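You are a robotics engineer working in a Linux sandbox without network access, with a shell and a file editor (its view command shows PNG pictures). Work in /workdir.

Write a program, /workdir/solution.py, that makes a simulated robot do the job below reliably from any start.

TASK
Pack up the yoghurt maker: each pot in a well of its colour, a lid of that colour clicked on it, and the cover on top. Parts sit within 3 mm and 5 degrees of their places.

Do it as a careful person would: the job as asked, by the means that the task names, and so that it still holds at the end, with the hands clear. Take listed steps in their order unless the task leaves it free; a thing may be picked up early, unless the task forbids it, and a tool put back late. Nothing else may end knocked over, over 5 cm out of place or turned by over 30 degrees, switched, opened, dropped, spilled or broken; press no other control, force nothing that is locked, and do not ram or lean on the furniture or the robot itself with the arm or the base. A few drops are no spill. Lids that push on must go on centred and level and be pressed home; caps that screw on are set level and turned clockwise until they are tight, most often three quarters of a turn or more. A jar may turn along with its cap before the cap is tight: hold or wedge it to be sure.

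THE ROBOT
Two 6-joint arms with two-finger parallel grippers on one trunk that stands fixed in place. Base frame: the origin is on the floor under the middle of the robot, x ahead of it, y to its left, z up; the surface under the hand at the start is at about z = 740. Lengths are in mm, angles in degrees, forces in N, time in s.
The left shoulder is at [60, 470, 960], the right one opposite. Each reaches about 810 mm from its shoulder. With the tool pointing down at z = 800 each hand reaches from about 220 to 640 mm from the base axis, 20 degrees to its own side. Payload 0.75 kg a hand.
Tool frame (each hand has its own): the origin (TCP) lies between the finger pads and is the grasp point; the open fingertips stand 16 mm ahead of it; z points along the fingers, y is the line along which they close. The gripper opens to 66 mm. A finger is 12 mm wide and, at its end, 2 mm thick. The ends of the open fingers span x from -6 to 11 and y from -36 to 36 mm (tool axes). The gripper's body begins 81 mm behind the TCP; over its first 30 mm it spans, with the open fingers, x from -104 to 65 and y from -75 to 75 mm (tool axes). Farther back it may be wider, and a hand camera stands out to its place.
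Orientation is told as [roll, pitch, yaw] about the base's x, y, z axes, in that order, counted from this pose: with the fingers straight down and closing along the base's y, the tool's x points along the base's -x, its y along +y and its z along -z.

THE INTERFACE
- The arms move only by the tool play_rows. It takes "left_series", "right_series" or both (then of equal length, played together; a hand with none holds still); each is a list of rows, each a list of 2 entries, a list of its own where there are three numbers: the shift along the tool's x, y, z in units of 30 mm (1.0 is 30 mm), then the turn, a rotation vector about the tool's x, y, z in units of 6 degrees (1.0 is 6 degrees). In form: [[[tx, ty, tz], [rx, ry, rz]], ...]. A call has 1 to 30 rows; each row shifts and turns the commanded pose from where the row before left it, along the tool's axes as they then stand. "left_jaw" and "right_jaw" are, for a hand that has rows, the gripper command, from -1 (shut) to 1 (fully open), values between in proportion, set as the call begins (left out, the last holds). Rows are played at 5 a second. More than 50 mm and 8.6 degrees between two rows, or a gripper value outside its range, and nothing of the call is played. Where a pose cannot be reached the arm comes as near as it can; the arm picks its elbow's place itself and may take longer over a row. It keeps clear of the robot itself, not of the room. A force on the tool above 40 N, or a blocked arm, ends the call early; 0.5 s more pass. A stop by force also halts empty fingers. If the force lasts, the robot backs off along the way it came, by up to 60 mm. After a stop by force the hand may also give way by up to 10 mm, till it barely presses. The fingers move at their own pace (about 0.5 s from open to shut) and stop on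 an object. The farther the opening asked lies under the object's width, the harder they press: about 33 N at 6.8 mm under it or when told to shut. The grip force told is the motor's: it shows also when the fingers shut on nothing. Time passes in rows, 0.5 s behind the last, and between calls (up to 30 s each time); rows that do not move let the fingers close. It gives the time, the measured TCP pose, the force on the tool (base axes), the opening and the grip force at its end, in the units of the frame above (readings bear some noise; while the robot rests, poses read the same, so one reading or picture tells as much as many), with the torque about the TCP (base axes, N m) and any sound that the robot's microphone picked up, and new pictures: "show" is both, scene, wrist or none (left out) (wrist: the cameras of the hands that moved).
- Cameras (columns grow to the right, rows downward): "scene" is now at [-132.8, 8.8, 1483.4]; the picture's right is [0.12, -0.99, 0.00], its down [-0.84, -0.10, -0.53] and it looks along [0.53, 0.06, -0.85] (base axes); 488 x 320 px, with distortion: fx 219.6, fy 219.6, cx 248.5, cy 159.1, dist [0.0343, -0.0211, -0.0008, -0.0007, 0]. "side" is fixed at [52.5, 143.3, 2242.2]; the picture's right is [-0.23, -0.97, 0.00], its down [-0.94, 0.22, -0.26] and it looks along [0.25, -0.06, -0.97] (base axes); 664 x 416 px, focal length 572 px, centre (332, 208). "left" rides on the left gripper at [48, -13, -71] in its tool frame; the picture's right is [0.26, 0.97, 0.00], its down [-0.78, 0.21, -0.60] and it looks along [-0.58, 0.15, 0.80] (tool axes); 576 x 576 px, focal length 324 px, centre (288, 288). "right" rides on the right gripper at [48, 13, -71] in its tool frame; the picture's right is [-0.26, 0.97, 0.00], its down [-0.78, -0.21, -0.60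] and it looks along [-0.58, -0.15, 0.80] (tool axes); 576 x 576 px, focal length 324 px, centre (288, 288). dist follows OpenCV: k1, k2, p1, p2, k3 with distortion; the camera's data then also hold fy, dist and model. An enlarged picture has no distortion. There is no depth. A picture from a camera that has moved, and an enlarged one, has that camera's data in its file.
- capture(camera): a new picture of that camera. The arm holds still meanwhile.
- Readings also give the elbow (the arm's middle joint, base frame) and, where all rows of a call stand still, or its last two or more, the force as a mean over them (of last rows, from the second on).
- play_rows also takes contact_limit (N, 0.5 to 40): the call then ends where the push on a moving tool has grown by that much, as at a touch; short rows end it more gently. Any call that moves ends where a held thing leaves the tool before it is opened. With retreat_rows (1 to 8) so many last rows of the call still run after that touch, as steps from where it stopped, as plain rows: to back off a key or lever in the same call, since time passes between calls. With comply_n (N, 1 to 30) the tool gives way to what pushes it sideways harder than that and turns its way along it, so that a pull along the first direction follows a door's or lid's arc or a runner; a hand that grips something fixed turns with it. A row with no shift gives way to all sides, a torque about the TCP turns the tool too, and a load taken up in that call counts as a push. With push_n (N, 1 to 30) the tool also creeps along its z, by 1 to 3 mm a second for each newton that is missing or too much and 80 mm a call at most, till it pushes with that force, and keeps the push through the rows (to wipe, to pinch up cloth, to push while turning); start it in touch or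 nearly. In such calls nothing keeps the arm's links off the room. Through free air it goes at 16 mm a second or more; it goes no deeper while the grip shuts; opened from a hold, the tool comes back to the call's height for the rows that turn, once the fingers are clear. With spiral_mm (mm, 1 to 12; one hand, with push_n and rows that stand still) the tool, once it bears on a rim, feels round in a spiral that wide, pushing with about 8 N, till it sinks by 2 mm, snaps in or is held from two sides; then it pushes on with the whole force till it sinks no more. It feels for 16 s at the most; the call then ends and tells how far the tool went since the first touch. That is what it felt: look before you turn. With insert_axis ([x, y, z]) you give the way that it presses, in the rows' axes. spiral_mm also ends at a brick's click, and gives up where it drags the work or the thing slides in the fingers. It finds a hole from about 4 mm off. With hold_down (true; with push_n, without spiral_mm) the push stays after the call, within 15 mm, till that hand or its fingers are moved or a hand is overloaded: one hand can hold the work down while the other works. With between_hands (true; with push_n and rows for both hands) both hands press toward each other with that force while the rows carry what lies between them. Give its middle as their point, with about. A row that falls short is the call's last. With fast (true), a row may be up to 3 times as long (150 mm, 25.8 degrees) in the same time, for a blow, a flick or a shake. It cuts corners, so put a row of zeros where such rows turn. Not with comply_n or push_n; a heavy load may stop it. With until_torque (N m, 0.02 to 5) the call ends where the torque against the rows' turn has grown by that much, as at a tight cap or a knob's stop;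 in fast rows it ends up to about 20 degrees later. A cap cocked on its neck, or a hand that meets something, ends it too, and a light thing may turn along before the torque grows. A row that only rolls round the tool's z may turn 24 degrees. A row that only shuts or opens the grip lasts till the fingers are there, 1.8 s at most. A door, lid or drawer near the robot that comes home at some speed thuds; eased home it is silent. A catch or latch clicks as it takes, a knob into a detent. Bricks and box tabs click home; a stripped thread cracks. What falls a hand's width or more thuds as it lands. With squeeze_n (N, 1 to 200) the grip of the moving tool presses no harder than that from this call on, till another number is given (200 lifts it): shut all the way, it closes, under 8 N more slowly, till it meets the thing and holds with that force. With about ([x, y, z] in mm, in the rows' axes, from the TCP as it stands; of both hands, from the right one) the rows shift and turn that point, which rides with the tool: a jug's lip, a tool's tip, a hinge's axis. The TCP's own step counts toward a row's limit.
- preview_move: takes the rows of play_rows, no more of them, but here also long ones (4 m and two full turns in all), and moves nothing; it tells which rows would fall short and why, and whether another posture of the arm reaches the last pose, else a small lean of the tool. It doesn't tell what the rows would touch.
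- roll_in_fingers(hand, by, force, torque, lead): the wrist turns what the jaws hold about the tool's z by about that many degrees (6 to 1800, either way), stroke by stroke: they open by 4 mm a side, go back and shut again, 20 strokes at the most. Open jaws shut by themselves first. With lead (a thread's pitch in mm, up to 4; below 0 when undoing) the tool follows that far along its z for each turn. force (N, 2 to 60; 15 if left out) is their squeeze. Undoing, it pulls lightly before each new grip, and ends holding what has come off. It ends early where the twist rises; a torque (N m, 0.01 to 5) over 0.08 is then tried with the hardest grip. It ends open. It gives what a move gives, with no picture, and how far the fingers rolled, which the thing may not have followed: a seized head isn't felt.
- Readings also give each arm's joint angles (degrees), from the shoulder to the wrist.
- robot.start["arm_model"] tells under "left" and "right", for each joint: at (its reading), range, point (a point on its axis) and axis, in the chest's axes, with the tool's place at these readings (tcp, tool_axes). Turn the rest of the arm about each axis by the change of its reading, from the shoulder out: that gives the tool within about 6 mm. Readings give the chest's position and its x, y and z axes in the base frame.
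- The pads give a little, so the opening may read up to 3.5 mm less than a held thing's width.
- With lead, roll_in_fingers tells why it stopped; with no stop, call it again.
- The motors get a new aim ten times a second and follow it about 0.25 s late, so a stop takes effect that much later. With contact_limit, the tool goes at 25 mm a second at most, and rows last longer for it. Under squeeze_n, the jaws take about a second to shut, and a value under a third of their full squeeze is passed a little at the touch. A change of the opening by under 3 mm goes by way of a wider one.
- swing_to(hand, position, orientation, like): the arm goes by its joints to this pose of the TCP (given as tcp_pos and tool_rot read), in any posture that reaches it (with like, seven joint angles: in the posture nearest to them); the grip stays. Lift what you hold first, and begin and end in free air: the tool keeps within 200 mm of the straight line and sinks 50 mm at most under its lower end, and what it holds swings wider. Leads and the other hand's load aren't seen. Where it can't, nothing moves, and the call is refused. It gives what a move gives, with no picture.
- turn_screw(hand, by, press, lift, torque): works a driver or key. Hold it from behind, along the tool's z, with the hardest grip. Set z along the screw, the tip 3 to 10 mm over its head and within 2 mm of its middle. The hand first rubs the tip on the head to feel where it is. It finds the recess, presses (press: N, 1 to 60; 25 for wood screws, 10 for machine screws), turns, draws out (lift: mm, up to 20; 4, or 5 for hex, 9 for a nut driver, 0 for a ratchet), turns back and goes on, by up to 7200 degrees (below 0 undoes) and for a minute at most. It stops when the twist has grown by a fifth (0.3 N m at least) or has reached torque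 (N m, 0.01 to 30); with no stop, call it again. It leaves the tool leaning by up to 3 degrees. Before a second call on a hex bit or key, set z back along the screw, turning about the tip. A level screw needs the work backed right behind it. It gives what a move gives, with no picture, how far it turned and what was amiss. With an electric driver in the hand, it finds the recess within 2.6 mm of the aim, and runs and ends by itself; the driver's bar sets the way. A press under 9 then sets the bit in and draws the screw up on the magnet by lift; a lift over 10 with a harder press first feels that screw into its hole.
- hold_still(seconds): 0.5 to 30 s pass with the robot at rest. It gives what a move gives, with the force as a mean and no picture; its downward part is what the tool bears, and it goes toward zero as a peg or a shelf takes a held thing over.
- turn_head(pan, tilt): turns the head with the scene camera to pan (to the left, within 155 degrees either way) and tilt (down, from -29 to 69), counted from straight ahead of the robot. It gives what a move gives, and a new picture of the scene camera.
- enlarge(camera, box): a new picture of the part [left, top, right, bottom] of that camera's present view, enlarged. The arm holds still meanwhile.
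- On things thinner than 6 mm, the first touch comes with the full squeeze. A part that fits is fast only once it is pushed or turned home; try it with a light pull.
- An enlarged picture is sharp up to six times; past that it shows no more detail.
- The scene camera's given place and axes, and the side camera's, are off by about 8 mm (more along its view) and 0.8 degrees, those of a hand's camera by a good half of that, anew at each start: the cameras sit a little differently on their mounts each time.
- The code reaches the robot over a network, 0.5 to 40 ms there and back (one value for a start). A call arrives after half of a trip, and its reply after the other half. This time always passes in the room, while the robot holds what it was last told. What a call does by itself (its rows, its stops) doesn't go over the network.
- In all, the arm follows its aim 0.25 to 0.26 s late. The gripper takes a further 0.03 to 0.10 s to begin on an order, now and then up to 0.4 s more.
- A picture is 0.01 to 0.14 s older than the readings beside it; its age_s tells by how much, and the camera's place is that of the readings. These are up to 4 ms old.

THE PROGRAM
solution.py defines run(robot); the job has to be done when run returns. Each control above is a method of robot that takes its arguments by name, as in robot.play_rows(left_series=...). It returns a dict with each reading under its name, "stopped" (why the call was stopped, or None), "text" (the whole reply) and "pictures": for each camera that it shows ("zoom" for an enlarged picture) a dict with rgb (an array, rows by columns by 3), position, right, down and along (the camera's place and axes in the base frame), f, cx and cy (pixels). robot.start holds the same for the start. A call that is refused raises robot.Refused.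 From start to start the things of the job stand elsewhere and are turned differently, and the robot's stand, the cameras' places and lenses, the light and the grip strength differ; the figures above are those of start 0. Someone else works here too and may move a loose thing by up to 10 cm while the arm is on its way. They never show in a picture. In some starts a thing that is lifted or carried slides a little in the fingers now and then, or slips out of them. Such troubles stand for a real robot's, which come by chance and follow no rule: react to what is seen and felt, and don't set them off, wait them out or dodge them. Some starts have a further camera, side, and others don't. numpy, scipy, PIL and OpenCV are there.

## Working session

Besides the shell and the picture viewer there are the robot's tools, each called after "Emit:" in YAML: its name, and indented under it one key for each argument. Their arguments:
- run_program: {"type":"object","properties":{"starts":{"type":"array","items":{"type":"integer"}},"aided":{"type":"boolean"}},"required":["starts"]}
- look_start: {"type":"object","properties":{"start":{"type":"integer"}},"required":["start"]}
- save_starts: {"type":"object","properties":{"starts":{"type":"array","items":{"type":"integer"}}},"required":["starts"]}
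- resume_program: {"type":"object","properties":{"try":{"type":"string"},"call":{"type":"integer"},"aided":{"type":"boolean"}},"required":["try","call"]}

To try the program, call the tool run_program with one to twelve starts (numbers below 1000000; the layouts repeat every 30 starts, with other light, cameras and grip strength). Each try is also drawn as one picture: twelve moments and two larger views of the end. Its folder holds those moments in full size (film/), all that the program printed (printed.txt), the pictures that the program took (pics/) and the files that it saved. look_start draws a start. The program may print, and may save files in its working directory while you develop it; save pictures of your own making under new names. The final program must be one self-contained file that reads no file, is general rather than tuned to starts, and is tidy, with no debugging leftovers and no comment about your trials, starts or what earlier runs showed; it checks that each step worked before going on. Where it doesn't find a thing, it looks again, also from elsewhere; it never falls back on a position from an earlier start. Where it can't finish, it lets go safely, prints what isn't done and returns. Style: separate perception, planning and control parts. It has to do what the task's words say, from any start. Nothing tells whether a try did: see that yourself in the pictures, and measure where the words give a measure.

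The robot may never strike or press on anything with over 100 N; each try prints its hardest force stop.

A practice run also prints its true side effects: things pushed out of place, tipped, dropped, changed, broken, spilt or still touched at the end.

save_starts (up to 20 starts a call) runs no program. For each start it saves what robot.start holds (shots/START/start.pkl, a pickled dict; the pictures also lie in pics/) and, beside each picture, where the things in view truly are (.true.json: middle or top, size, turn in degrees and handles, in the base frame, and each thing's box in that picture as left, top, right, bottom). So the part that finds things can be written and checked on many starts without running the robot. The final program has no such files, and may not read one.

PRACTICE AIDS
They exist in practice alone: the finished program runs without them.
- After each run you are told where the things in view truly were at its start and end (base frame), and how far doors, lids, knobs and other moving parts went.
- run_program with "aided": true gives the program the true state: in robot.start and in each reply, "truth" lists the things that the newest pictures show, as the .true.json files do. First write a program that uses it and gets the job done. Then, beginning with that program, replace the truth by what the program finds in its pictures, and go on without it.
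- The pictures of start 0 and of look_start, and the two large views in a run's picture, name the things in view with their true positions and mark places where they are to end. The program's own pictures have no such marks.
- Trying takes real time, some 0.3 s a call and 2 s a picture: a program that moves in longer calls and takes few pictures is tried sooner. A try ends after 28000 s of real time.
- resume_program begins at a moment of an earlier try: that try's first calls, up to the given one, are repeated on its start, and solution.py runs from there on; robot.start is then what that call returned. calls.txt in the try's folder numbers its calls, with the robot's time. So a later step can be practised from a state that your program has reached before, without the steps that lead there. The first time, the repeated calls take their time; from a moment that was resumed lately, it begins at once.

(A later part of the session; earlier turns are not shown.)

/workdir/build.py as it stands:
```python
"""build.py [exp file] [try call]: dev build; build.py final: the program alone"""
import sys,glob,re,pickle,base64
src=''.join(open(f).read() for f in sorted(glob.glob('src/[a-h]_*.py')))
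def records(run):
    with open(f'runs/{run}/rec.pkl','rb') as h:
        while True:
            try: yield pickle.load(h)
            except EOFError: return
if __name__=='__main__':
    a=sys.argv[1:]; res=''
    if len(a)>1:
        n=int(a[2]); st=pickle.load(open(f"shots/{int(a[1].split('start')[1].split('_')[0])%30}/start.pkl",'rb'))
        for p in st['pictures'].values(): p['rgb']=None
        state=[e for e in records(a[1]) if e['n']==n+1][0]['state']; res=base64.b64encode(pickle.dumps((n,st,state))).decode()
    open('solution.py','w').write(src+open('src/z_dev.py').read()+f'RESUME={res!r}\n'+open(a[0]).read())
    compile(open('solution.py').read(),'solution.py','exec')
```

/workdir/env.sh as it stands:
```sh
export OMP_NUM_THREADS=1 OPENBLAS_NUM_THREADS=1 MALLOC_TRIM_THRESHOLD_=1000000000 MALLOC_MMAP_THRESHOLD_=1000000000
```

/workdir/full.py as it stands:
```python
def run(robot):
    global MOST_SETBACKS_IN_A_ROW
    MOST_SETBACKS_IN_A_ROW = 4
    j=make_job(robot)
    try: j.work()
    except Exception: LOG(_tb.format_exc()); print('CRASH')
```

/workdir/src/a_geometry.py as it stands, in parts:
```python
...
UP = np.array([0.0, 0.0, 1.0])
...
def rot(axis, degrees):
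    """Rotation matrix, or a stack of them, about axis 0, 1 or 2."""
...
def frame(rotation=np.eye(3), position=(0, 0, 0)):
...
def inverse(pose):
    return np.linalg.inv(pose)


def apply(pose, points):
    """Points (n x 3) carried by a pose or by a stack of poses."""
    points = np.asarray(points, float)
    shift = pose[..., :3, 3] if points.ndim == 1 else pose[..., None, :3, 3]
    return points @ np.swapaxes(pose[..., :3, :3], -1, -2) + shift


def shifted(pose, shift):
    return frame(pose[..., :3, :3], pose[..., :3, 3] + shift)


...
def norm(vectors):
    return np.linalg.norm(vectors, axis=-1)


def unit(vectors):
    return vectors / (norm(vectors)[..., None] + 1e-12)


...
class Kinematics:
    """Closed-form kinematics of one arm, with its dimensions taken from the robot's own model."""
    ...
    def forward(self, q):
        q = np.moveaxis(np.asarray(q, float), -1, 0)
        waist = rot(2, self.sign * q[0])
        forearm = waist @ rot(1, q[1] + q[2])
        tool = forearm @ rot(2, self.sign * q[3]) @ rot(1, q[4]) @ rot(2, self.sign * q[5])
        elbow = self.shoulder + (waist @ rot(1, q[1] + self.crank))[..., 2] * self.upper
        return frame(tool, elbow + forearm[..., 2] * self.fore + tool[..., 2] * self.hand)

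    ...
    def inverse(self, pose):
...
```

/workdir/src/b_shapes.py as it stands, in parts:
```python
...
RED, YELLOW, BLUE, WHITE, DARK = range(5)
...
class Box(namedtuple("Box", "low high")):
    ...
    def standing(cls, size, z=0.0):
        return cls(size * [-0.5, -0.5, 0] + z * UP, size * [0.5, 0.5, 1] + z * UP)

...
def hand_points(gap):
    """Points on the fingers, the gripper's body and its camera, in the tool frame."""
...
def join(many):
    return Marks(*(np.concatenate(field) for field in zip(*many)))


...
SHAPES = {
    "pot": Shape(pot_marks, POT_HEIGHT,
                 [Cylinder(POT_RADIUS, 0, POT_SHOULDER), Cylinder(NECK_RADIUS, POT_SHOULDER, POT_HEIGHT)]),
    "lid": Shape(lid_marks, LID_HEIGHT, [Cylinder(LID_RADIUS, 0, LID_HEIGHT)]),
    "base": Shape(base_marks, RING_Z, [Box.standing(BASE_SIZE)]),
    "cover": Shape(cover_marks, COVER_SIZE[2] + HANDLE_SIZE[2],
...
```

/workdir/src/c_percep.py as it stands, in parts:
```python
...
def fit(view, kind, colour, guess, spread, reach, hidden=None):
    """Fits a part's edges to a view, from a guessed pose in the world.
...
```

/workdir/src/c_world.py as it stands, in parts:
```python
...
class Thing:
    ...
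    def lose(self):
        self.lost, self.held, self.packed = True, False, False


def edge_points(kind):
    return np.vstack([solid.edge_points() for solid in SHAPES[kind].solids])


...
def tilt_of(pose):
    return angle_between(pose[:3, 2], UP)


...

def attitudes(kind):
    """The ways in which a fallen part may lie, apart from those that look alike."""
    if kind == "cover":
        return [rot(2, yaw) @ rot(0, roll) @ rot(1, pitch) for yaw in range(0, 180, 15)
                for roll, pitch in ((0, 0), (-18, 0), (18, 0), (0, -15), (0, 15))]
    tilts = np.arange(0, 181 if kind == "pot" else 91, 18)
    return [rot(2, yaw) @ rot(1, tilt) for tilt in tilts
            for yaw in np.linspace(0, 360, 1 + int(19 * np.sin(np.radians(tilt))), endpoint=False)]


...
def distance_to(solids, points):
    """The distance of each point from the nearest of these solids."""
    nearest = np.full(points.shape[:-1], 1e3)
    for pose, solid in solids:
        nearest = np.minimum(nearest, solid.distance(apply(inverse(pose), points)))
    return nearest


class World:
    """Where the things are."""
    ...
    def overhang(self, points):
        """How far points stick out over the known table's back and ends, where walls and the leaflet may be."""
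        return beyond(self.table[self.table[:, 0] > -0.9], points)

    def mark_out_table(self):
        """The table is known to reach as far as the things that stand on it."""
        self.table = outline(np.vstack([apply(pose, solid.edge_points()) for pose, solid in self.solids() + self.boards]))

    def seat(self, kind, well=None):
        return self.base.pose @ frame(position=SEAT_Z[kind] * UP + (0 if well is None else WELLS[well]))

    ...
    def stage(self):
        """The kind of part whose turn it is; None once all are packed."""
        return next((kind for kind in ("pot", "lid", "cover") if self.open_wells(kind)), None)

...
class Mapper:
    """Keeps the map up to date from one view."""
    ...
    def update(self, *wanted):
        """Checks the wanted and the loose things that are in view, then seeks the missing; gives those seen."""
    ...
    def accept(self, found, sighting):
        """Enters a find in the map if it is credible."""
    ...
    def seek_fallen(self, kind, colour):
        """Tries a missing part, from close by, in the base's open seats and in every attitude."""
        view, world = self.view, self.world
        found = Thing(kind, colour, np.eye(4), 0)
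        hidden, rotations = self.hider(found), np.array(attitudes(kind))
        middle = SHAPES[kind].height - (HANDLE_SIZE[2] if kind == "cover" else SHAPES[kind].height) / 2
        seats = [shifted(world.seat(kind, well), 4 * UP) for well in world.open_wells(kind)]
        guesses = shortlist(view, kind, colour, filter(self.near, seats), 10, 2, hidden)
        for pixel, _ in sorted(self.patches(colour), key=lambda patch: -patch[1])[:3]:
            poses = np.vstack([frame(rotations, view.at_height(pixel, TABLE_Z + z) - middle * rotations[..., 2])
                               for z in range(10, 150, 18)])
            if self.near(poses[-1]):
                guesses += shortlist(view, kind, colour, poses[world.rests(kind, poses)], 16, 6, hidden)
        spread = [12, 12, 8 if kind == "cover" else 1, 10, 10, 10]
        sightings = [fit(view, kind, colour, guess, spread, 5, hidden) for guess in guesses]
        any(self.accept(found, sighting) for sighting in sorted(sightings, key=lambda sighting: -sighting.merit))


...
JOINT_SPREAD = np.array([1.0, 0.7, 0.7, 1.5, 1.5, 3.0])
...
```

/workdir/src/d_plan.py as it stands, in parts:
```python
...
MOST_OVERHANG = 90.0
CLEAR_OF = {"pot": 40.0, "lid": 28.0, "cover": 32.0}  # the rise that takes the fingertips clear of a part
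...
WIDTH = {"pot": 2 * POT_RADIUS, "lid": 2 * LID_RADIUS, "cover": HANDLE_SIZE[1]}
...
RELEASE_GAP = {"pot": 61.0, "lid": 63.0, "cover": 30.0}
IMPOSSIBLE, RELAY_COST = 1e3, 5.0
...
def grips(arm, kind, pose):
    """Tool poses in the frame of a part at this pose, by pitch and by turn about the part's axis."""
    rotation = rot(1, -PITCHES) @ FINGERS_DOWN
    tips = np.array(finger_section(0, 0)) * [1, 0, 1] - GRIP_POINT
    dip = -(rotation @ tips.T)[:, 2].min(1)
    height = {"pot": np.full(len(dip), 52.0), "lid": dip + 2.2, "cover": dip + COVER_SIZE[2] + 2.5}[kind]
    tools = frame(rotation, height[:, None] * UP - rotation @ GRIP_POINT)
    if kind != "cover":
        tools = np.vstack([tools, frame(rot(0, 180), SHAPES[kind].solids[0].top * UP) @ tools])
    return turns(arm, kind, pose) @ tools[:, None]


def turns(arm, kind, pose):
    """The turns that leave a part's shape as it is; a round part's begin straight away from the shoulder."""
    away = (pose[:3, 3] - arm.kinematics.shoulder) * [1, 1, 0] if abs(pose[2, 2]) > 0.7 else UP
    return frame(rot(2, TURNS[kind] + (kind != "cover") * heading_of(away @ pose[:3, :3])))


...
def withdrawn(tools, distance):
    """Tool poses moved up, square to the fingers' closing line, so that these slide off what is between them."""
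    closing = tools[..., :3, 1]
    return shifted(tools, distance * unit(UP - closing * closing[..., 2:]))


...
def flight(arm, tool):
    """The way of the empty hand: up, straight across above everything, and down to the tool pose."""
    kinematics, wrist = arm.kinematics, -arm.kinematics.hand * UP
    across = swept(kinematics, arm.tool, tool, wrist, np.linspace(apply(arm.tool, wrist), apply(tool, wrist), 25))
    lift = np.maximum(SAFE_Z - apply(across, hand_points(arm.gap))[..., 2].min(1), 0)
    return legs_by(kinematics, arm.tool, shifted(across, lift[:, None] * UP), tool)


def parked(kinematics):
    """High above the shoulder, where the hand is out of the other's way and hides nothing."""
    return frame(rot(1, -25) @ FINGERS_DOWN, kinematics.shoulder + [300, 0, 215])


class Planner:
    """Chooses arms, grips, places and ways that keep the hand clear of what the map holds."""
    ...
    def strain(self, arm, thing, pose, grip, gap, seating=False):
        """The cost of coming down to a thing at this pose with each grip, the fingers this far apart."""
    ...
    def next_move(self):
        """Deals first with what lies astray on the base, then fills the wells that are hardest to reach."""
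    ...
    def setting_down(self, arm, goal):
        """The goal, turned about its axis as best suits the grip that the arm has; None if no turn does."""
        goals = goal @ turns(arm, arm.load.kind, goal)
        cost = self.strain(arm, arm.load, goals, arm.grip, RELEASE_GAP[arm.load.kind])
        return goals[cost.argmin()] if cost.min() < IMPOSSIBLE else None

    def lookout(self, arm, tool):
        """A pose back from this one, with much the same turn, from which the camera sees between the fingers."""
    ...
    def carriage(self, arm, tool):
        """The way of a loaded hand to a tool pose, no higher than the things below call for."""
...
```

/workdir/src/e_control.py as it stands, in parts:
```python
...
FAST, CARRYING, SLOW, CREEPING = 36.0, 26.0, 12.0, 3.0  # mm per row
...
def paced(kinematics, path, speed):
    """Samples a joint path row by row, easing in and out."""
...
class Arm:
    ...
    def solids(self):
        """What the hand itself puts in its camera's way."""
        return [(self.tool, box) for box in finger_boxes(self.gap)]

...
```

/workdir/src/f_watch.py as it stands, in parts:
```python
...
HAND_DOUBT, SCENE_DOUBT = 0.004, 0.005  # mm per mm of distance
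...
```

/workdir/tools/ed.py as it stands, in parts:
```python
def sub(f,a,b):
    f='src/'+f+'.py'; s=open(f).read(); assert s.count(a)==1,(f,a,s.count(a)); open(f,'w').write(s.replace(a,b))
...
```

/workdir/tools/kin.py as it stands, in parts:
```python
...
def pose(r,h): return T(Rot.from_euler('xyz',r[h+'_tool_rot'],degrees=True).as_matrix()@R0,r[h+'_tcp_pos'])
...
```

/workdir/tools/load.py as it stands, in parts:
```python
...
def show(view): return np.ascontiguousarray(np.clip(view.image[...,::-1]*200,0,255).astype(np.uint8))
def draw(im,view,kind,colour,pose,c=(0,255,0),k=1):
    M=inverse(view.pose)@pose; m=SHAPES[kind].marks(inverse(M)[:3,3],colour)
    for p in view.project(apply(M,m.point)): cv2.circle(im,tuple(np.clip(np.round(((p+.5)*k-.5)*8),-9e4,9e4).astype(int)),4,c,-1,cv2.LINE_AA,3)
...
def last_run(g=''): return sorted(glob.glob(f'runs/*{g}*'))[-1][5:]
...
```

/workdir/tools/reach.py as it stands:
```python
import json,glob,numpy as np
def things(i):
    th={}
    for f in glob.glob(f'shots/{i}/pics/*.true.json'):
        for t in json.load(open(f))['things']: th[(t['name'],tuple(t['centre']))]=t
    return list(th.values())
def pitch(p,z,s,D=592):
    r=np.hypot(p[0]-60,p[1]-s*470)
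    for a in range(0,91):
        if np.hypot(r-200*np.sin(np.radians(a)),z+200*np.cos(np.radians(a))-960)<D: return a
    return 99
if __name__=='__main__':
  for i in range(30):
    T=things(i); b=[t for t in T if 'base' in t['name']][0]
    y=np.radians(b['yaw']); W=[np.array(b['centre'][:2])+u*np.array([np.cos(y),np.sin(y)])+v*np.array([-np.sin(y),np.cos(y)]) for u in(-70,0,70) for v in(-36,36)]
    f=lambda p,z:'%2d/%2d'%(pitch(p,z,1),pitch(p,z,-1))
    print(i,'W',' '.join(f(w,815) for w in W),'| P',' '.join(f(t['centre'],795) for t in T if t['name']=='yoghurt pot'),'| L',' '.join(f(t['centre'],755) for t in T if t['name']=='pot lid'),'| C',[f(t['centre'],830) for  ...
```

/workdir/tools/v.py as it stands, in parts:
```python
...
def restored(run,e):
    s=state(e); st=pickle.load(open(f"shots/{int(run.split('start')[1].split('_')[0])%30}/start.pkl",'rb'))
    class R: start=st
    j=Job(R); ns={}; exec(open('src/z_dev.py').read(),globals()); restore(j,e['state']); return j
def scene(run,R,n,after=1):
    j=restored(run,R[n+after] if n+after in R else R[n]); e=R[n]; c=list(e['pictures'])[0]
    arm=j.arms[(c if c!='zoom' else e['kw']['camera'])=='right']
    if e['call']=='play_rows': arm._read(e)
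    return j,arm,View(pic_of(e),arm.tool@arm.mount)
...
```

```bash
cd /workdir && ls tools runs; cat tools/load.py tools/t3.py tools/v.py tools/ed.py tools/r.py
```

```text
runs:
003_start0
004_start13
004_start29
005_start13
006_start29
007_start1
007_start10
008_start1
009_start1
010_start1
011_start1
011_start40
012_start1
013_start1
014_start1
015_start1
016_start1
017_start1
018_start0
018_start2
018_start3
018_start4
018_start5
018_start6

tools:
an1.py
an2.py
an3.py
an4.py
cal_base.py
cal_fing.py
cal_parts.py
cal_pot.py
col.py
ed.py
ih.py
ih2.py
ih3.py
j.py
kin.py
lead.py
load.py
m.py
mont.py
ov_pot.py
probe_survey.py
r.py
reach.py
summ.py
t1.py
t2.py
t3.py
t4.py
v.py
vis.py
import pickle,glob,sys,time,json
for f in sorted(glob.glob('src/[a-h]_*.py')): exec(compile(open(f).read(),f,'exec'))
np.set_printoptions(precision=2,suppress=True,linewidth=200)
sys.path[:0]=['tools','.']
from reach import things as truth
def show(view): return np.ascontiguousarray(np.clip(view.image[...,::-1]*200,0,255).astype(np.uint8))
def draw(im,view,kind,colour,pose,c=(0,255,0),k=1):
    M=inverse(view.pose)@pose; m=SHAPES[kind].marks(inverse(M)[:3,3],colour)
    for p in view.project(apply(M,m.point)): cv2.circle(im,tuple(np.clip(np.round(((p+.5)*k-.5)*8),-9e4,9e4).astype(int)),4,c,-1,cv2.LINE_AA,3)
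from build import records
def pic_of(e):
    c,p=list(e['pictures'].items())[0]; return {**p,'rgb':cv2.imdecode(p['rgb'],1)[...,::-1].copy()}
def last_run(g=''): return sorted(glob.glob(f'runs/*{g}*'))[-1][5:]
def state(e): return pickle.loads(e['state'])
exec(open('tools/load.py').read())
KIND={'yoghurt pot':'pot','pot lid':'lid','clear cover':'cover'}
class A: pass
rng=np.random.default_rng(0)
for i in map(int,sys.argv[1:]) if sys.argv[1:] else range(30):
    s=pickle.load(open(f'shots/{i}/start.pkl','rb')); T=truth(i); b=[x for x in T if 'base' in x['name']][0]; t0=time.time()
    w=World(); w.base=Thing('base',None,frame(rot(2,b['yaw']),[*b['centre'][:2],740]),1); arms=[]
    for h in('left','right'): a=A(); a.side=h; a.kinematics=Kinematics(s,h); a.offsets=rng.normal(size=6)*JOINT_SPREAD; arms.append(a)
    for t in T:
        if t['name'] in KIND: k=KIND[t['name']]; w.things.append(Thing(k,sum(x.kind==k for x in w.things)%3,frame(rot(2,t['yaw']),np.array(t['centre'])-t['size'][2]/2*UP),1))
        if 'board' in t['name']: w.boards.append((frame(rot(2,t['yaw']),[*t['centre'][:2],740]),Box.standing(np.array(t['size']))))
    w.mark_out_table(); P=Planner(w,arms); out=[]; done=set()
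    for t in w.things:
        if t.kind!='cover' and distance_to(w.base.solids,t.pose[:3,3])<150 and P.hemmed_in(t):
            m=P.relay(t,w.seat(t.kind,1)); out.append(f'hem-{t.kind}{m.cost:.0f}')
            if m.arm: t.pose=m.goal
    for kind in('pot','lid','cover'):
        todo=sorted(range(6),key=lambda k:-min(norm(w.seat(kind,k)[:2,3]-a.kinematics.shoulder[:2]) for a in arms)) if kind!='cover' else[None]
        while todo and len(out)<40:
            for well in todo:
                seat=w.seat(kind,well); m=min((P.packing(t,seat) for t in w.things if t.kind==kind and t not in done and(well is None or t.colour==WELL_COLOURS[well])),key=lambda m:m.cost)
                if m.cost<IMPOSSIBLE: break
                out.append('skip')
            else:
                out.append('FAIL')
                for t in w.things:
                    if t.kind==kind and t not in done:
                        print('   left over',t.pose[:3,3],[int(norm(t.pose[:2,3]-a.kinematics.shoulder[:2])) for a in arms],[[(p,round(c)) for p,c in zip(PITCHES.tolist(),P.strain(a,t.pose@grips(a,kind,t.pose),t,66).min(1)) if c<999] for a in arms],seat[:2,3],[[(p,round(c)) for p,c in zip(PITCHES.tolist(),P.strain(a,seat@grips(a,kind,seat),t,RELEASE_GAP[kind]).min(1)) if c<999] for a in arms])
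                break
            pitch=np.degrees(np.arcsin(m.grip[2,0])) ; assert P.lookout(m.arm,m.thing.pose@m.grip) is not None; m.thing.pose=m.goal
            if m.goal is seat: todo.remove(well); done.add(m.thing)
            out.append(f"{m.arm.side[0].upper() if m.goal is seat else m.arm.side[0]}{-pitch:.0f}:{m.cost:.0f}")
    print(i,len(out),' '.join(out),'%.0fs'%(time.time()-t0))
"""v.py glob n1 n2 ...: pictures of these calls with the map (state after) drawn in"""
exec(open('tools/load.py').read())
def restored(run,e):
    s=state(e); st=pickle.load(open(f"shots/{int(run.split('start')[1].split('_')[0])%30}/start.pkl",'rb'))
    class R: start=st
    j=Job(R); ns={}; exec(open('src/z_dev.py').read(),globals()); restore(j,e['state']); return j
def scene(run,R,n,after=1):
    j=restored(run,R[n+after] if n+after in R else R[n]); e=R[n]; c=list(e['pictures'])[0]
    arm=j.arms[(c if c!='zoom' else e['kw']['camera'])=='right']
    if e['call']=='play_rows': arm._read(e)
    return j,arm,View(pic_of(e),arm.tool@arm.mount)
if __name__=='__main__' and sys.argv[0].endswith('v.py'):
    run=last_run(sys.argv[1]); R={e['n']:e for e in records(run)}; ims=[]
    for n in map(int,sys.argv[2:]):
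        j,arm,v=scene(run,R,n); im=show(v)
        for t in [j.world.base,*j.world.things]:
            if apply(inverse(v.pose),t.pose[:3,3])[2]>30: draw(im,v,t.kind,t.colour,t.pose,(0,0,255) if t.lost else (0,255,0))
        cv2.putText(im,str(n),(5,20),0,.7,(255,255,0),2); ims.append(im)
    while len(ims)%3 and len(ims)>3: ims.append(ims[0]*0)
    cv2.imwrite('views/a.png',np.vstack([np.hstack(ims[i:i+3]) for i in range(0,len(ims),3)]))
def sub(f,a,b):
    f='src/'+f+'.py'; s=open(f).read(); assert s.count(a)==1,(f,a,s.count(a)); open(f,'w').write(s.replace(a,b))
def between(f,a,z,b):
    f='src/'+f+'.py'; s=open(f).read(); assert s.count(a)==1,(f,a,s.count(a)); i=s.index(a); k=s.index(z,i+1) if z else len(s); open(f,'w').write(s[:i]+b+s[k:])
"""r.py glob a b: readings of calls a..b"""
import sys,glob,numpy as np
sys.path[:0]=['.']
from build import records
run=sorted(glob.glob(f'runs/*{sys.argv[1]}*'))[-1][5:]
a,b=int(sys.argv[2]),int(sys.argv[3])
for e in records(run):
    if a<=e['n']<=b:
        kw=e['kw']; s='left' if 'left_series' in kw else 'right' if 'right_series' in kw else None
        if s: print(e['n'],s[0],len(kw[s+'_series']),{k:v for k,v in kw.items() if 'series' not in k},e['time_s'],e[s+'_tcp_pos'],e[s+'_tool_rot'],'F',e[s+'_wrist_force'],'gap',e[s+'_finger_gap'],e[s+'_finger_force'],e['stopped'] or '',[l for l in e['text'].split('\n') if 'heard' in l] or '')
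        else: print(e['n'],e['call'],kw)
```

```bash
cd /workdir && cat > tools/t3.py <<'EOF'
"""t3.py [starts]: runs the planner on the true layouts, checking the ways"""
exec(open('tools/load.py').read())
KIND={'yoghurt pot':'pot','pot lid':'lid','clear cover':'cover'}
class A:
    load=None; grip=None; gap=66.
def make(i,rng):
    s=pickle.load(open(f'shots/{i}/start.pkl','rb')); T=truth(i); b=[x for x in T if 'base' in x['name']][0]
    w=World(); w.base=Thing('base',None,frame(rot(2,b['yaw']),[*b['centre'][:2],740]),1); arms=[]
    for h in('left','right'):
        a=A(); a.side=h; a.kinematics=Kinematics(s,h); a.offsets=rng.normal(size=6)*JOINT_SPREAD; a.tool=parked(a.kinematics); arms.append(a)
    for t in T:
        if t['name'] in KIND: k=KIND[t['name']]; w.things.append(Thing(k,BLUE if k=='cover' else sum(x.kind==k for x in w.things)%3,frame(rot(2,t['yaw']),np.array(t['centre'])-t['size'][2]/2*UP),1))
        if 'board' in t['name']: w.boards.append((frame(rot(2,t['yaw']),[*t['centre'][:2],740]),Box.standing(np.array(t['size']))))
    w.mark_out_table(); return w,arms,Planner(w,arms)
def audit(w,a,legs,what,notes,skip=None):
    path=np.vstack([paced(a.kinematics,l,10) for l in legs]); tools=a.kinematics.forward(path)
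    low,high=a.kinematics.limits.T; q=path-a.offsets
    if (q<low).any() or (q>high).any(): notes.append(f'{what}:LIMIT{np.where(((q<low)|(q>high)).any(0))[0]}')
    pts=hand_points(a.gap)
    if a.load: pts=np.vstack([pts,apply(inverse(a.grip),edge_points(a.load.kind))])
    P=apply(tools,pts); d=distance_to(w.solids(a.load or skip),P).min(1)
    if d.min()<min(d[0],d[-1],4)-1: notes.append(f'{what}:HIT{d.min():.0f}')
    if P[...,2].min()<739: notes.append(f'{what}:TABLE')
    o=w.overhang(P).max()
    if o>MOST_OVERHANG+5: notes.append(f'{what}:OVER{o:.0f}')
    gaps=[norm(a.kinematics.forward(x[-1])[:3,3]-a.kinematics.forward(y[0])[:3,3]) for x,y in zip(legs,legs[1:])]
    if max(gaps)>2 or abs(np.diff(path,axis=0)).max()>15: notes.append(f'{what}:JUMP{max(gaps):.0f}')
    rows=sum(len(paced(a.kinematics,l,CARRYING if a.load else FAST)) for l in legs)
    a.tool=tools[-1]
    return rows,(P[:,len(hand_points(a.gap)):,2].min(1).max()-740 if a.load else 0)
def play(w,arms,P,limit=40):
    out=[]; notes=[]; slow=0
    while w.stage() and len(out)<limit:
        t0=time.process_time(); m=P.next_move(); slow=max(slow,time.process_time()-t0)
        if m.cost>=IMPOSSIBLE: out.append('FAIL'); break
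        a,t=m.arm,m.thing
        for o in arms:
            if o is not a: audit(w,o,flight(o,parked(o.kinematics)),'park',notes)
        tool=t.pose@m.grip; above=withdrawn(tool,CLEAR_OF[t.kind]); lo=P.lookout(a,above)
        if lo is above: notes.append('nolookout')
        a.gap=66.; audit(w,a,flight(a,lo),'fly',notes)
        a.tool,a.load,a.grip,a.gap=tool,t,m.grip,WIDTH[t.kind]; t.held=True
        goal=P.setting_down(a,w.seat(t.kind,m.well) if m.spot is None else m.spot)
        if goal is None: out.append('NOGOAL'); break
        h={'pot':60,'lid':40,'cover':70}[t.kind] if m.spot is None else 22
        rows,top=audit(w,a,P.carriage(a,shifted(goal@m.grip,h*UP)),'carry'+t.kind,notes)
        t.pose,t.held,t.packed=goal,False,m.spot is None; a.load=None; a.gap=66.; a.tool=P.lookout(a,withdrawn(goal@m.grip,CLEAR_OF[t.kind]))
        out.append(f"{a.side[0].upper() if m.spot is None else a.side[0]}{np.degrees(np.arctan2(-m.grip[2,0],-m.grip[2,2])):.0f}:{m.cost:.0f}^{top:.0f}/{rows}")
    return out,notes,slow
if __name__=='__main__' and sys.argv[0].endswith('t3.py'):
    for i in map(int,sys.argv[1:]) if sys.argv[1:] else range(30):
        out,notes,slow=play(*make(i,np.random.default_rng(i)))
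        print(i,len(out),' '.join(out),notes,'%.1fs'%slow,flush=True)
EOF
. ./env.sh; time python tools/t3.py 0 1 2 3
```

```text
Traceback (most recent call last):
  File "/workdir/tools/t3.py", line 52, in <module>
    out,notes,slow=play(*make(i,np.random.default_rng(i)))
                   ~~~~^^^^^^^^^^^^^^^^^^^^^^^^^^^^^^^^^^^
  File "/workdir/tools/t3.py", line 43, in play
    goal=P.setting_down(a,w.seat(t.kind,m.well) if m.spot is None else m.spot)
  File "src/d_plan.py", line 239, in setting_down
    cost = self.strain(arm, arm.load, goals, arm.grip, RELEASE_GAP[arm.load.kind])
  File "src/d_plan.py", line 156, in strain
    near = [solid for solid in self.world.solids(thing) if distance_to([solid], pose[:3, 3]) < 230]
                                                           ~~~~~~~~~~~^^^^^^^^^^^^^^^^^^^^^^
  File "src/c_world.py", line 114, in distance_to
    nearest = np.minimum(nearest, solid.distance(apply(inverse(pose), points)))
                                                 ~~~~~^^^^^^^^^^^^^^^^^^^^^^^
  File "src/a_geometry.py", line 56, in apply
    return points @ np.swapaxes(pose[..., :3, :3], -1, -2) + shift
           ~~~~~~~^~~~~~~~~~~~~~~~~~~~~~~~~~~~~~~~~~~~~~~~
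ValueError: matmul: Input operand 1 has a mismatch in its core dimension 0, with gufunc signature (n?,k),(k,m?)->(n?,m?) (size 3 is different from 4)

real	0m4.457s
user	0m3.468s
sys	0m0.611s
```

```bash
cd /workdir && python - <<'EOF'
import sys; sys.path[:0]=['tools']
from ed import *
sub('d_plan','''        goals = goal @ turns(arm, arm.load.kind, goal)
        cost = self.strain(arm, arm.load, goals, arm.grip, RELEASE_GAP[arm.load.kind])
        return goals[cost.argmin()] if cost.min() < IMPOSSIBLE else None''','''        turned = turns(arm, arm.load.kind, goal)
        cost = self.strain(arm, arm.load, goal, turned @ arm.grip, RELEASE_GAP[arm.load.kind])
        return goal @ turned[cost.argmin()] if cost.min() < IMPOSSIBLE else None''')
EOF
. ./env.sh; time python tools/t3.py 0 1 2 3
```

```text
0 16 L35:4^81/22 r7:6^30/14 L15:1^82/21 R40:5^82/24 r35:6^36/23 L-0:0^81/14 R30:3^82/27 r-10:7^30/22 L15:1^82/21 L20:5^122/22 L25:3^122/18 L7:3^122/24 L7:2^122/18 R30:6^122/33 L-10:2^122/26 L7:1^116/21 ['park:OVER127', 'fly:OVER127', 'park:OVER127', 'fly:OVER127', 'park:OVER127', 'fly:OVER127', 'park:OVER127', 'park:OVER127', 'park:OVER127', 'park:OVER127', 'park:OVER127', 'fly:OVER127', 'park:OVER127', 'park:OVER127'] 2.0s
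1 14 L-0:0^82/14 L20:3^82/16 L-0:0^82/20 r45:8^33/20 L-0:0^82/13 L25:3^109/21 L30:5^109/28 L7:4^122/13 L-0:2^122/20 L-0:2^122/20 L-0:2^122/18 L35:7^122/29 L-0:3^122/31 L-0:1^116/34 ['park:OVER353', 'park:OVER353', 'park:OVER353', 'fly:OVER353', 'park:OVER353', 'park:OVER353', 'park:OVER353', 'park:OVER353', 'park:OVER353', 'park:OVER353', 'park:OVER353', 'park:OVER353', 'park:OVER353', 'park:OVER353'] 1.4s
2 18 L7:1^81/16 r7:6^37/16 L7:1^82/17 L20:2^82/13 r20:7^36/22 L7:1^82/23 L40:7^109/23 r20:6^30/12 L15:1^82/23 r7:7^30/11 L7:2^122/15 L-0:2^122/22 L-0:2^122/22 L-0:3^122/29 r-10:7^34/19 L7:2^122/17 L35:6^122/28 L-0:1^116/35 ['park:OVER273', 'fly:OVER273', 'park:OVER273', 'park:OVER273', 'fly:OVER273', 'park:OVER273', 'park:OVER273', 'fly:OVER273', 'park:OVER273', 'fly:OVER273', 'park:OVER273', 'park:OVER273', 'park:OVER273', 'park:OVER273', 'fly:OVER273', 'park:OVER273', 'park:OVER273', 'park:OVER273'] 2.6s
3 18 r15:7^94/18 L20:1^82/15 L35:5^81/26 r25:8^30/19 L15:1^81/13 r-30:8^30/27 L15:1^108/26 r40:8^30/12 L15:1^109/16 r58:13^30/20 L15:1^81/26 L-0:2^122/18 L7:2^122/19 L7:2^122/13 L-0:2^122/21 L20:3^122/24 L-0:2^122/14 L-0:1^116/30 ['fly:OVER292', 'park:OVER292', 'park:OVER292', 'fly:OVER292', 'park:OVER292', 'fly:OVER292', 'park:OVER292', 'fly:OVER292', 'park:OVER292', 'fly:OVER292', 'park:OVER292', 'park:OVER292', 'park:OVER292', 'park:OVER292', 'park:OVER292', 'park:OVER292', 'park:OVER292', 'park:OVER292'] 2.2s
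real	1m8.457s
user	1m7.987s
sys	0m0.222s
```

```bash
cd /workdir && python - <<'EOF'
s=open('tools/t3.py').read()
s=s.replace("o=w.overhang(P).max()","o=w.overhang(P[tools[:,2,3]<1060]).max(initial=0)")
open('tools/t3.py','w').write(s)
EOF
. ./env.sh; (python tools/t3.py > /tmp/t3.out 2>&1 &) ; python build.py full.py; cat > /tmp/t.py <<'EOF'
exec(open('tools/v.py').read())
run='017_start1'; R={e['n']:e for e in records(run)}
for n in (190,192,194):
    j,arm,v=scene(run,R,n,0); w=j.world; w.mark_out_table()
    print(n,[(str(t),t.lost,t.held,t.packed) for t in w.things if t.kind=='pot'],w.lacking)
    t0=time.process_time(); seen=Mapper(w,v,HAND_DOUBT,arm.solids).update(); print('%.1fs'%(time.process_time()-t0),[(str(t),t.middle,round(tilt_of(t.pose))) for t in seen if t.kind=='pot'],w.lacking)
EOF
python /tmp/t.py
```

```text
190 [('red pot', False, False, True), ('blue pot', False, False, True), ('yellow pot', False, False, True), ('yellow pot', False, False, True), ('blue pot', False, False, True), ('red pot', True, False, False)] 1
14.4s [('red pot', array([603.69, 215.02, 764.45]), 91)] 0
192 [('red pot', False, False, True), ('blue pot', False, False, True), ('yellow pot', False, False, True), ('yellow pot', False, False, True), ('blue pot', False, False, True), ('red pot', False, False, False)] 0
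22.1s [('red pot', array([607.5 , 214.05, 757.1 ]), 89)] 0
194 [('red pot', False, False, True), ('blue pot', False, False, True), ('yellow pot', False, False, True), ('yellow pot', False, False, True), ('blue pot', False, False, True), ('red pot', True, False, False)] 1
10.6s [('red pot', array([585.96, 206.15, 791.99]), 152)] 0
```

```bash
cd /workdir && . ./env.sh; ls runs/017_start1; cat > /tmp/t.py <<'EOF'
exec(open('tools/v.py').read())
import cProfile,pstats
run='017_start1'; R={e['n']:e for e in records(run)}; ims=[]
for n in (190,192,194):
    j,arm,v=scene(run,R,n,0); w=j.world; w.mark_out_table()
    [t for t in w.things if t.kind=='pot' and not t.packed][0].lose()
    pr=cProfile.Profile(); pr.enable()
    seen=Mapper(w,v,HAND_DOUBT,arm.solids).update(); pr.disable(); print([(str(t),t.middle,round(tilt_of(t.pose))) for t in seen if t.kind=='pot'],w.lacking)
    im=show(v)
    for t in seen: draw(im,v,t.kind,t.colour,t.pose)
    ims.append(im)
pstats.Stats(pr).sort_stats('cumtime').print_stats(14)
cv2.imwrite('views/a.png',np.hstack(ims))
EOF
python /tmp/t.py | cut -c1-170
```

```text
calls.txt
film
film.png
log.txt
pics
printed.txt
rec.pkl
solution.py
[('red pot', array([603.69, 215.02, 764.45]), 91)] 0
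[('red pot', array([607.5 , 214.05, 757.1 ]), 89)] 0
[('red pot', array([585.96, 206.15, 791.99]), 152)] 0
         1813723 function calls (1813720 primitive calls) in 15.916 seconds

   Ordered by: cumulative time
   List reduced from 267 to 14 due to restriction <14>

   ncalls  tottime  percall  cumtime  percall filename:lineno(function)
        1    0.000    0.000   15.935   15.935 src/c_world.py:219(update)
        1    0.001    0.001   15.089   15.089 src/c_world.py:343(seek_fallen)
      565    1.537    0.003   14.517    0.026 src/c_percep.py:200(match)
        2    0.014    0.007   14.292    7.146 src/c_percep.py:226(shortlist)
      605    0.033    0.000    8.581    0.014 src/c_percep.py:145(marks_in_view)
      604    0.139    0.000    4.220    0.007 src/c_world.py:101(hidden)
      588    0.075    0.000    3.965    0.007 src/b_shapes.py:150(pot_marks)
     1218    0.386    0.000    2.958    0.002 src/b_shapes.py:118(outline_marks)
     2112    0.577    0.000    2.313    0.001 src/c_percep.py:217(<genexpr>)
    10224    1.224    0.000    2.310    0.000 src/b_shapes.py:30(hides)
    54746    2.080    0.000    2.080    0.000 {method 'reduce' of 'numpy.ufunc' objects}
     4884    0.142    0.000    2.060    0.000 src/b_shapes.py:113(circle_marks)
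     1362    0.714    0.001    2.007    0.001 src/c_percep.py:66(holds)
     1600    0.045    0.000    1.753    0.001 src/c_percep.py:18(sample)
```

View /workdir/views/a.png

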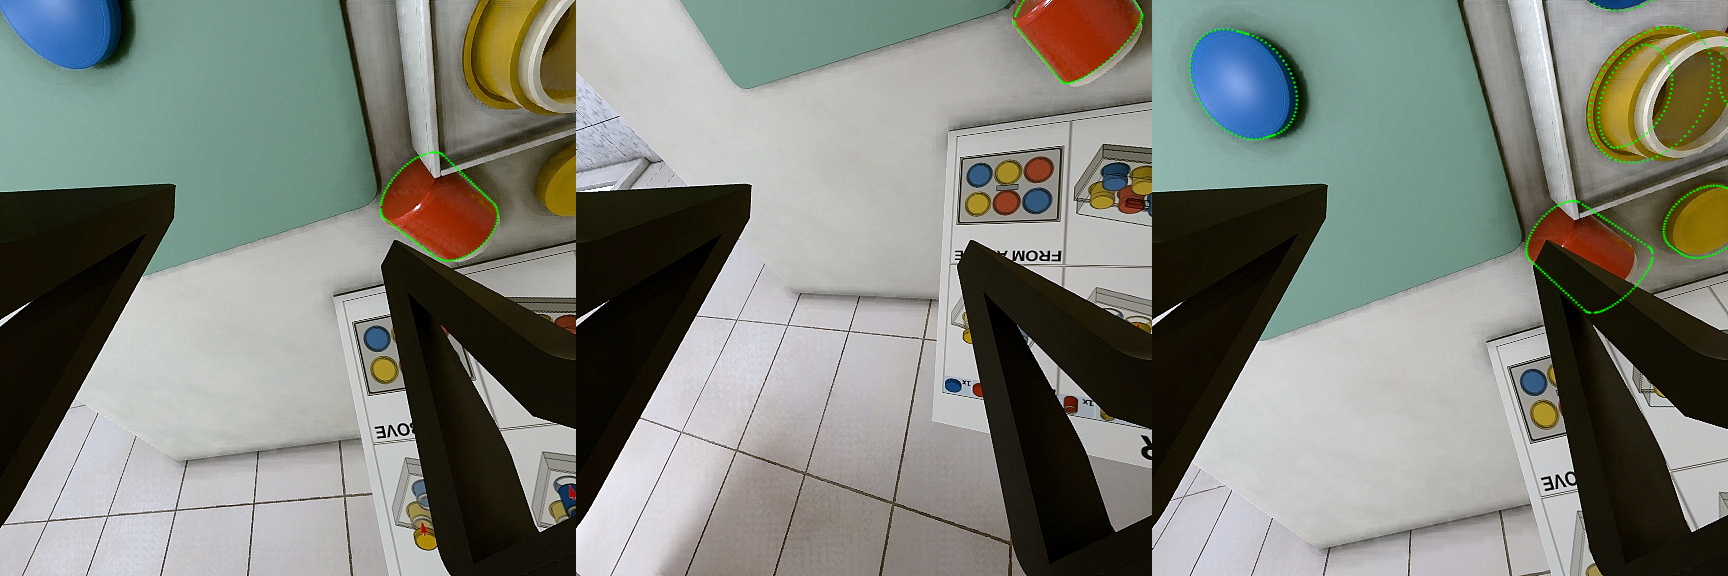

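```bash
cd /workdir && . ./env.sh && python - <<'EOF'
import sys; sys.path[:0]=['tools']
from ed import *
sub('c_world','''def attitudes(kind):''','''def overturned(kind):
    """The change of pose that puts a part upside down and leaves its outline as it is."""
    return frame(rot(0, 180), SHAPES[kind].solids[0].top * UP)


def attitudes(kind):''')
sub('d_plan','frame(rot(0, 180), SHAPES[kind].solids[0].top * UP) @ tools','overturned(kind) @ tools')
sub('c_world','''        any(self.accept(found, sighting) for sighting in sorted(sightings, key=lambda sighting: -sighting.merit))
''','''        if kind == "pot":
            sightings += [fit(view, kind, colour, sighting.pose @ overturned(kind), spread, 3, hidden)
                          for sighting in sightings if sighting.support > 0.5]
        for sighting in sorted(sightings, key=lambda sighting: -sighting.merit):
            end_on = abs(unit(inverse(sighting.pose)[:3, 3] - SHAPES[kind].height / 2 * UP)[2])
            if (tilt_of(sighting.pose) > 15 and (end_on < 0.3 or sighting.shown < 0.55)) or self.accept(found, sighting):
                break
''')
EOF
python build.py full.py; python /tmp/t.py | head -3; cat /tmp/t3.out | cut -c1-330
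```

```text
[] 1
[('red pot', array([607.5 , 214.05, 757.1 ]), 89)] 0
[] 1
0 16 L35:4^81/22 r7:6^30/14 L15:1^82/21 R40:5^82/24 r35:6^36/23 L-0:0^81/14 R30:3^82/27 r-10:7^30/22 L15:1^82/21 L20:5^122/22 L25:3^122/18 L7:3^122/24 L7:2^122/18 R30:6^122/33 L-10:2^122/26 L7:1^116/21 [] 2.0s
1 14 L-0:0^82/14 L20:3^82/16 L-0:0^82/20 r45:8^33/20 L-0:0^82/13 L25:3^109/21 L30:5^109/28 L7:4^122/13 L-0:2^122/20 L-0:2^122/20 L-0:2^122/18 L35:7^122/29 L-0:3^122/31 L-0:1^116/34 ['fly:OVER203', 'park:OVER144'] 1.3s
2 18 L7:1^81/16 r7:6^37/16 L7:1^82/17 L20:2^82/13 r20:7^36/22 L7:1^82/23 L40:7^109/23 r20:6^30/12 L15:1^82/23 r7:7^30/11 L7:2^122/15 L-0:2^122/22 L-0:2^122/22 L-0:3^122/29 r-10:7^34/19 L7:2^122/17 L35:6^122/28 L-0:1^116/35 ['fly:OVER137', 'fly:OVER176', 'park:OVER109', 'fly:OVER102', 'park:OVER98', 'fly:OVER134', 'park:OVER115',
3 18 r15:7^94/18 L20:1^82/15 L35:5^81/26 r25:8^30/19 L15:1^81/13 r-30:8^30/27 L15:1^108/26 r40:8^30/12 L15:1^109/16 r58:13^30/20 L15:1^81/26 L-0:2^122/18 L7:2^122/19 L7:2^122/13 L-0:2^122/21 L20:3^122/24 L-0:2^122/14 L-0:1^116/30 ['fly:OVER180', 'park:OVER98', 'fly:OVER176', 'park:OVER97', 'fly:OVER171', 'park:OVER122', 'fly:OVE
4 15 R30:3^82/19 r-0:7^37/20 L25:2^81/18 R20:3^82/26 R7:1^82/23 r45:8^109/38 L7:1^82/14 R20:3^109/22 L30:7^122/24 L20:4^122/25 R20:3^122/13 R7:2^122/17 L7:3^122/14 L-0:2^122/28 L15:3^116/24 ['fly:OVER118'] 5.7s
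5 15 R25:2^82/15 L40:6^82/21 R15:1^82/18 L30:4^82/13 R35:4^109/24 r20:7^29/27 L-0:0^82/13 L20:3^122/15 L7:3^122/25 L7:2^122/20 L-0:2^122/25 R25:4^122/17 r20:8^22/27 L7:2^122/15 L7:1^116/22 [] 2.1s
6 17 r15:6^72/25 L7:1^82/15 L30:4^82/21 R35:4^82/24 r-10:8^30/18 L20:2^82/29 r25:8^30/13 L20:2^109/19 L40:7^82/30 L15:2^122/13 L-0:2^122/22 L7:2^122/14 L-10:2^122/27 r7:8^30/16 L15:2^122/16 L7:2^122/24 L-0:1^116/31 ['fly:OVER162', 'fly:OVER141', 'fly:OVER103', 'park:OVER126', 'fly:OVER184', 'park:OVER107'] 1.8s
7 16 R25:3^82/28 R40:6^107/21 L7:1^82/13 r-0:5^72/20 L-0:0^82/17 R30:3^109/31 r-10:6^37/28 L-0:0^82/17 L25:3^122/17 L7:3^122/23 L7:2^122/19 L-0:2^122/29 R25:5^122/24 r7:9^30/10 L25:3^122/24 L7:1^116/23 ['carrypot:HIT2'] 2.0s
8 18 r7:7^30/17 L15:1^82/16 L20:2^82/18 L-0:0^82/19 r15:7^30/17 L15:1^82/14 l48:9^30/15 L7:1^82/20 r30:7^30/13 L15:1^82/23 L7:2^122/17 L7:3^122/34 L-0:2^122/16 L-10:2^122/28 L30:5^122/30 r15:7^30/10 L15:2^122/25 L-0:1^116/32 ['fly:OVER160', 'fly:OVER160', 'fly:OVER100', 'fly:OVER108', 'park:OVER108'] 2.8s
9 17 r7:6^30/14 L15:1^82/16 L35:6^87/17 r25:7^30/23 L15:1^82/14 L20:2^109/16 r50:9^30/21 L7:1^82/14 r-0:7^30/21 L15:1^109/18 L-0:2^122/18 L-0:2^122/20 L30:5^122/17 L30:5^122/24 R35:7^122/26 L-10:2^122/24 L-0:1^116/20 ['fly:OVER129', 'park:OVER108', 'fly:OVER137', 'fly:OVER120'] 1.4s
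10 14 L20:1^94/25 L-0:1^82/25 L7:1^81/29 L15:1^81/18 L30:5^108/23 l53:10^30/24 L-0:1^109/19 L-0:2^122/21 L-0:2^122/19 L-0:2^122/25 L-0:3^122/32 L35:7^122/31 L-0:2^122/17 L-0:1^116/24 [] 5.9s
11 15 L-0:0^82/15 L-0:0^82/16 L20:1^82/14 L25:3^82/18 r35:8^30/16 L15:1^109/16 r7:7^30/20 L-0:0^82/20 L15:2^122/16 L-0:3^122/34 L-0:2^122/20 L-0:2^122/13 L30:5^122/24 L25:4^122/33 L-0:1^116/34 ['fly:OVER107', 'fly:OVER158'] 1.1s
```

Emit:
run_program:
  starts: [0]

```text
start 0: the program ran to its end; ended at 228 s after 91 calls; force stops 0; side effects: none; picture: runs/019_start0/film.png
truly, at the start (base frame, mm): yoghurt maker base middle [509.0, 129.0, 767.0], turned 177.0 degrees; yoghurt pot middle [537.0, -138.0, 782.0], turned 77.0 degrees; yoghurt pot middle [657.0, -311.0, 774.0], turned -46.0 degrees; yoghurt pot middle [552.0, -422.0, 774.0], turned -177.0 degrees; yoghurt pot middle [722.0, -205.0, 774.0], turned -80.0 degrees; yoghurt pot middle [591.0, -44.0, 782.0], turned -159.0 degrees; yoghurt pot middle [330.0, -183.0, 782.0], turned -99.0 degrees; clear cover middle [504.0, 418.0, 790.0], turned -89.0 degrees; pot lid middle [328.0, 381.0, 756.0], turned -3.0 degrees; pot lid middle [309.0, 51.0, 748.0], turned -67.0 degrees; pot lid middle [319.0, 562.0, 753.0], turned 91.0 degrees; pot lid middle [445.0, -60.0, 756.0], turned 142.0 degrees; pot lid middle [374.0, -443.0, 748.0], turned -75.0 degrees; pot lid middle [347.0, 297.0, 756.0], turned -74.0 degrees; parts board middle [449.0, -160.0, 744.0], turned -90.0 degrees; parts board middle [456.0, 417.0, 744.0], turned -89.0 degrees
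truly, at the end (base frame, mm): yoghurt maker base middle [509.0, 129.0, 767.0], turned 177.0 degrees; yoghurt pot middle [537.0, -138.0, 782.0], turned 77.0 degrees; yoghurt pot middle [657.0, -311.0, 774.0], turned -46.0 degrees; yoghurt pot middle [552.0, -422.0, 774.0], turned -177.0 degrees; yoghurt pot middle [722.0, -205.0, 774.0], turned -80.0 degrees; yoghurt pot middle [591.0, -44.0, 782.0], turned -159.0 degrees; yoghurt pot middle [330.0, -183.0, 782.0], turned -99.0 degrees; clear cover middle [504.0, 418.0, 790.0], turned -89.0 degrees; pot lid middle [328.0, 381.0, 756.0], turned -3.0 degrees; pot lid middle [309.0, 51.0, 748.0], turned -67.0 degrees; pot lid middle [319.0, 562.0, 753.0], turned 91.0 degrees; pot lid middle [445.0, -60.0, 756.0], turned 142.0 degrees; pot lid middle [374.0, -443.0, 748.0], turned -75.0 degrees; pot lid middle [347.0, 297.0, 756.0], turned -74.0 degrees
Setback: the blue pot is not where it was.
Setback: the blue pot is not where it was.
Setback: the blue pot is not where it was.
Setback: the blue pot is not where it was.
```

```bash
cd /workdir && ./L
```

```text
 23 left cal 6 6 [-0.42 -0.41  0.6   3.16  0.87  1.65] [0. 0. 0. 0. 0. 0.] [501.2  121.33 740.11]
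 38 right cal 6 6 [-1.24 -0.39  0.6   3.13  0.85  1.9 ] [ 0.75  0.04  0.15 -2.16  0.67 -1.64] [506.3  127.79 739.95]
 38 13 things
 38 MOVE right blue pot None ([ 360. -100.  748.] 0.00) 7.71 -20.00
 40   look 0.9s 2 UNSEEN blue pot
 40 SETBACK the blue pot is not where it was
 44   look 7.1s 2 LOST blue pot red lid [-1.9  5.6 15. ]
 46   look 6.8s 1 LOST blue pot red lid [ -6.6  -3.7 -15.7]
 54   survey [] 0
 54 MOVE right blue pot None ([ 360. -100.  748.] 0.00) 7.71 -20.00
 56   look 0.6s 2 UNSEEN blue pot
 56 SETBACK the blue pot is not where it was
 60   look 5.4s 2 LOST blue pot red lid [ 6.9  4.  16.9]
 62   look 6.0s 1 LOST blue pot red lid [ -7.3  -4.  -17. ]
 70   survey [] 0
 70 MOVE right blue pot None ([ 360. -100.  748.] 0.00) 7.71 -20.00
 72   look 0.9s 2 UNSEEN blue pot
 72 SETBACK the blue pot is not where it was
 76   look 5.7s 2 LOST blue pot red lid [ 7.7  3.8 18.3]
 78   look 6.8s 1 LOST blue pot red lid [ -7.8  -4.3 -18.4]
 86   survey [] 0
 86 MOVE right blue pot None ([ 360. -100.  748.] 0.00) 7.71 -20.00
 88   look 0.7s 2 UNSEEN blue pot
 88 SETBACK the blue pot is not where it was
 91 END ['yellow pot', 'red pot', 'blue pot', 'blue pot', 'yellow pot', 'red pot', 'yellow lid', 'red lid', 'blue lid', 'blue lid', 'yellow lid', 'red lid', 'cover']
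```

```bash
cd /workdir && . ./env.sh && python tools/v.py 019 40 44 46; cat > /tmp/t.py <<'EOF'
exec(open('tools/v.py').read())
run=last_run('019'); R={e['n']:e for e in records(run)}
j=restored(run,R[39])
for t in j.world.things: print(t,t.middle,round(tilt_of(t.pose)))
EOF
python /tmp/t.py
```

```text
yellow lid [341.64 294.08 754.85] 0
cover [496.52 415.72 789.47] 0
blue lid [444.45 -62.02 755.14] 0
blue lid [310.23 555.35 751.92] 13
red lid [ 378.24 -448.36  747.34] 0
yellow lid [306.7   48.1  747.01] 0
red lid [320.71 376.94 755.  ] 0
yellow pot [ 331.05 -185.91  782.4 ] 0
red pot [ 538.32 -139.14  782.44] 0
red pot [599.41 -44.82 774.53] 0
yellow pot [ 662.73 -312.76  774.43] 0
blue pot [ 558.05 -426.29  774.55] 0
blue pot [ 726.05 -205.75  774.52] 0
```

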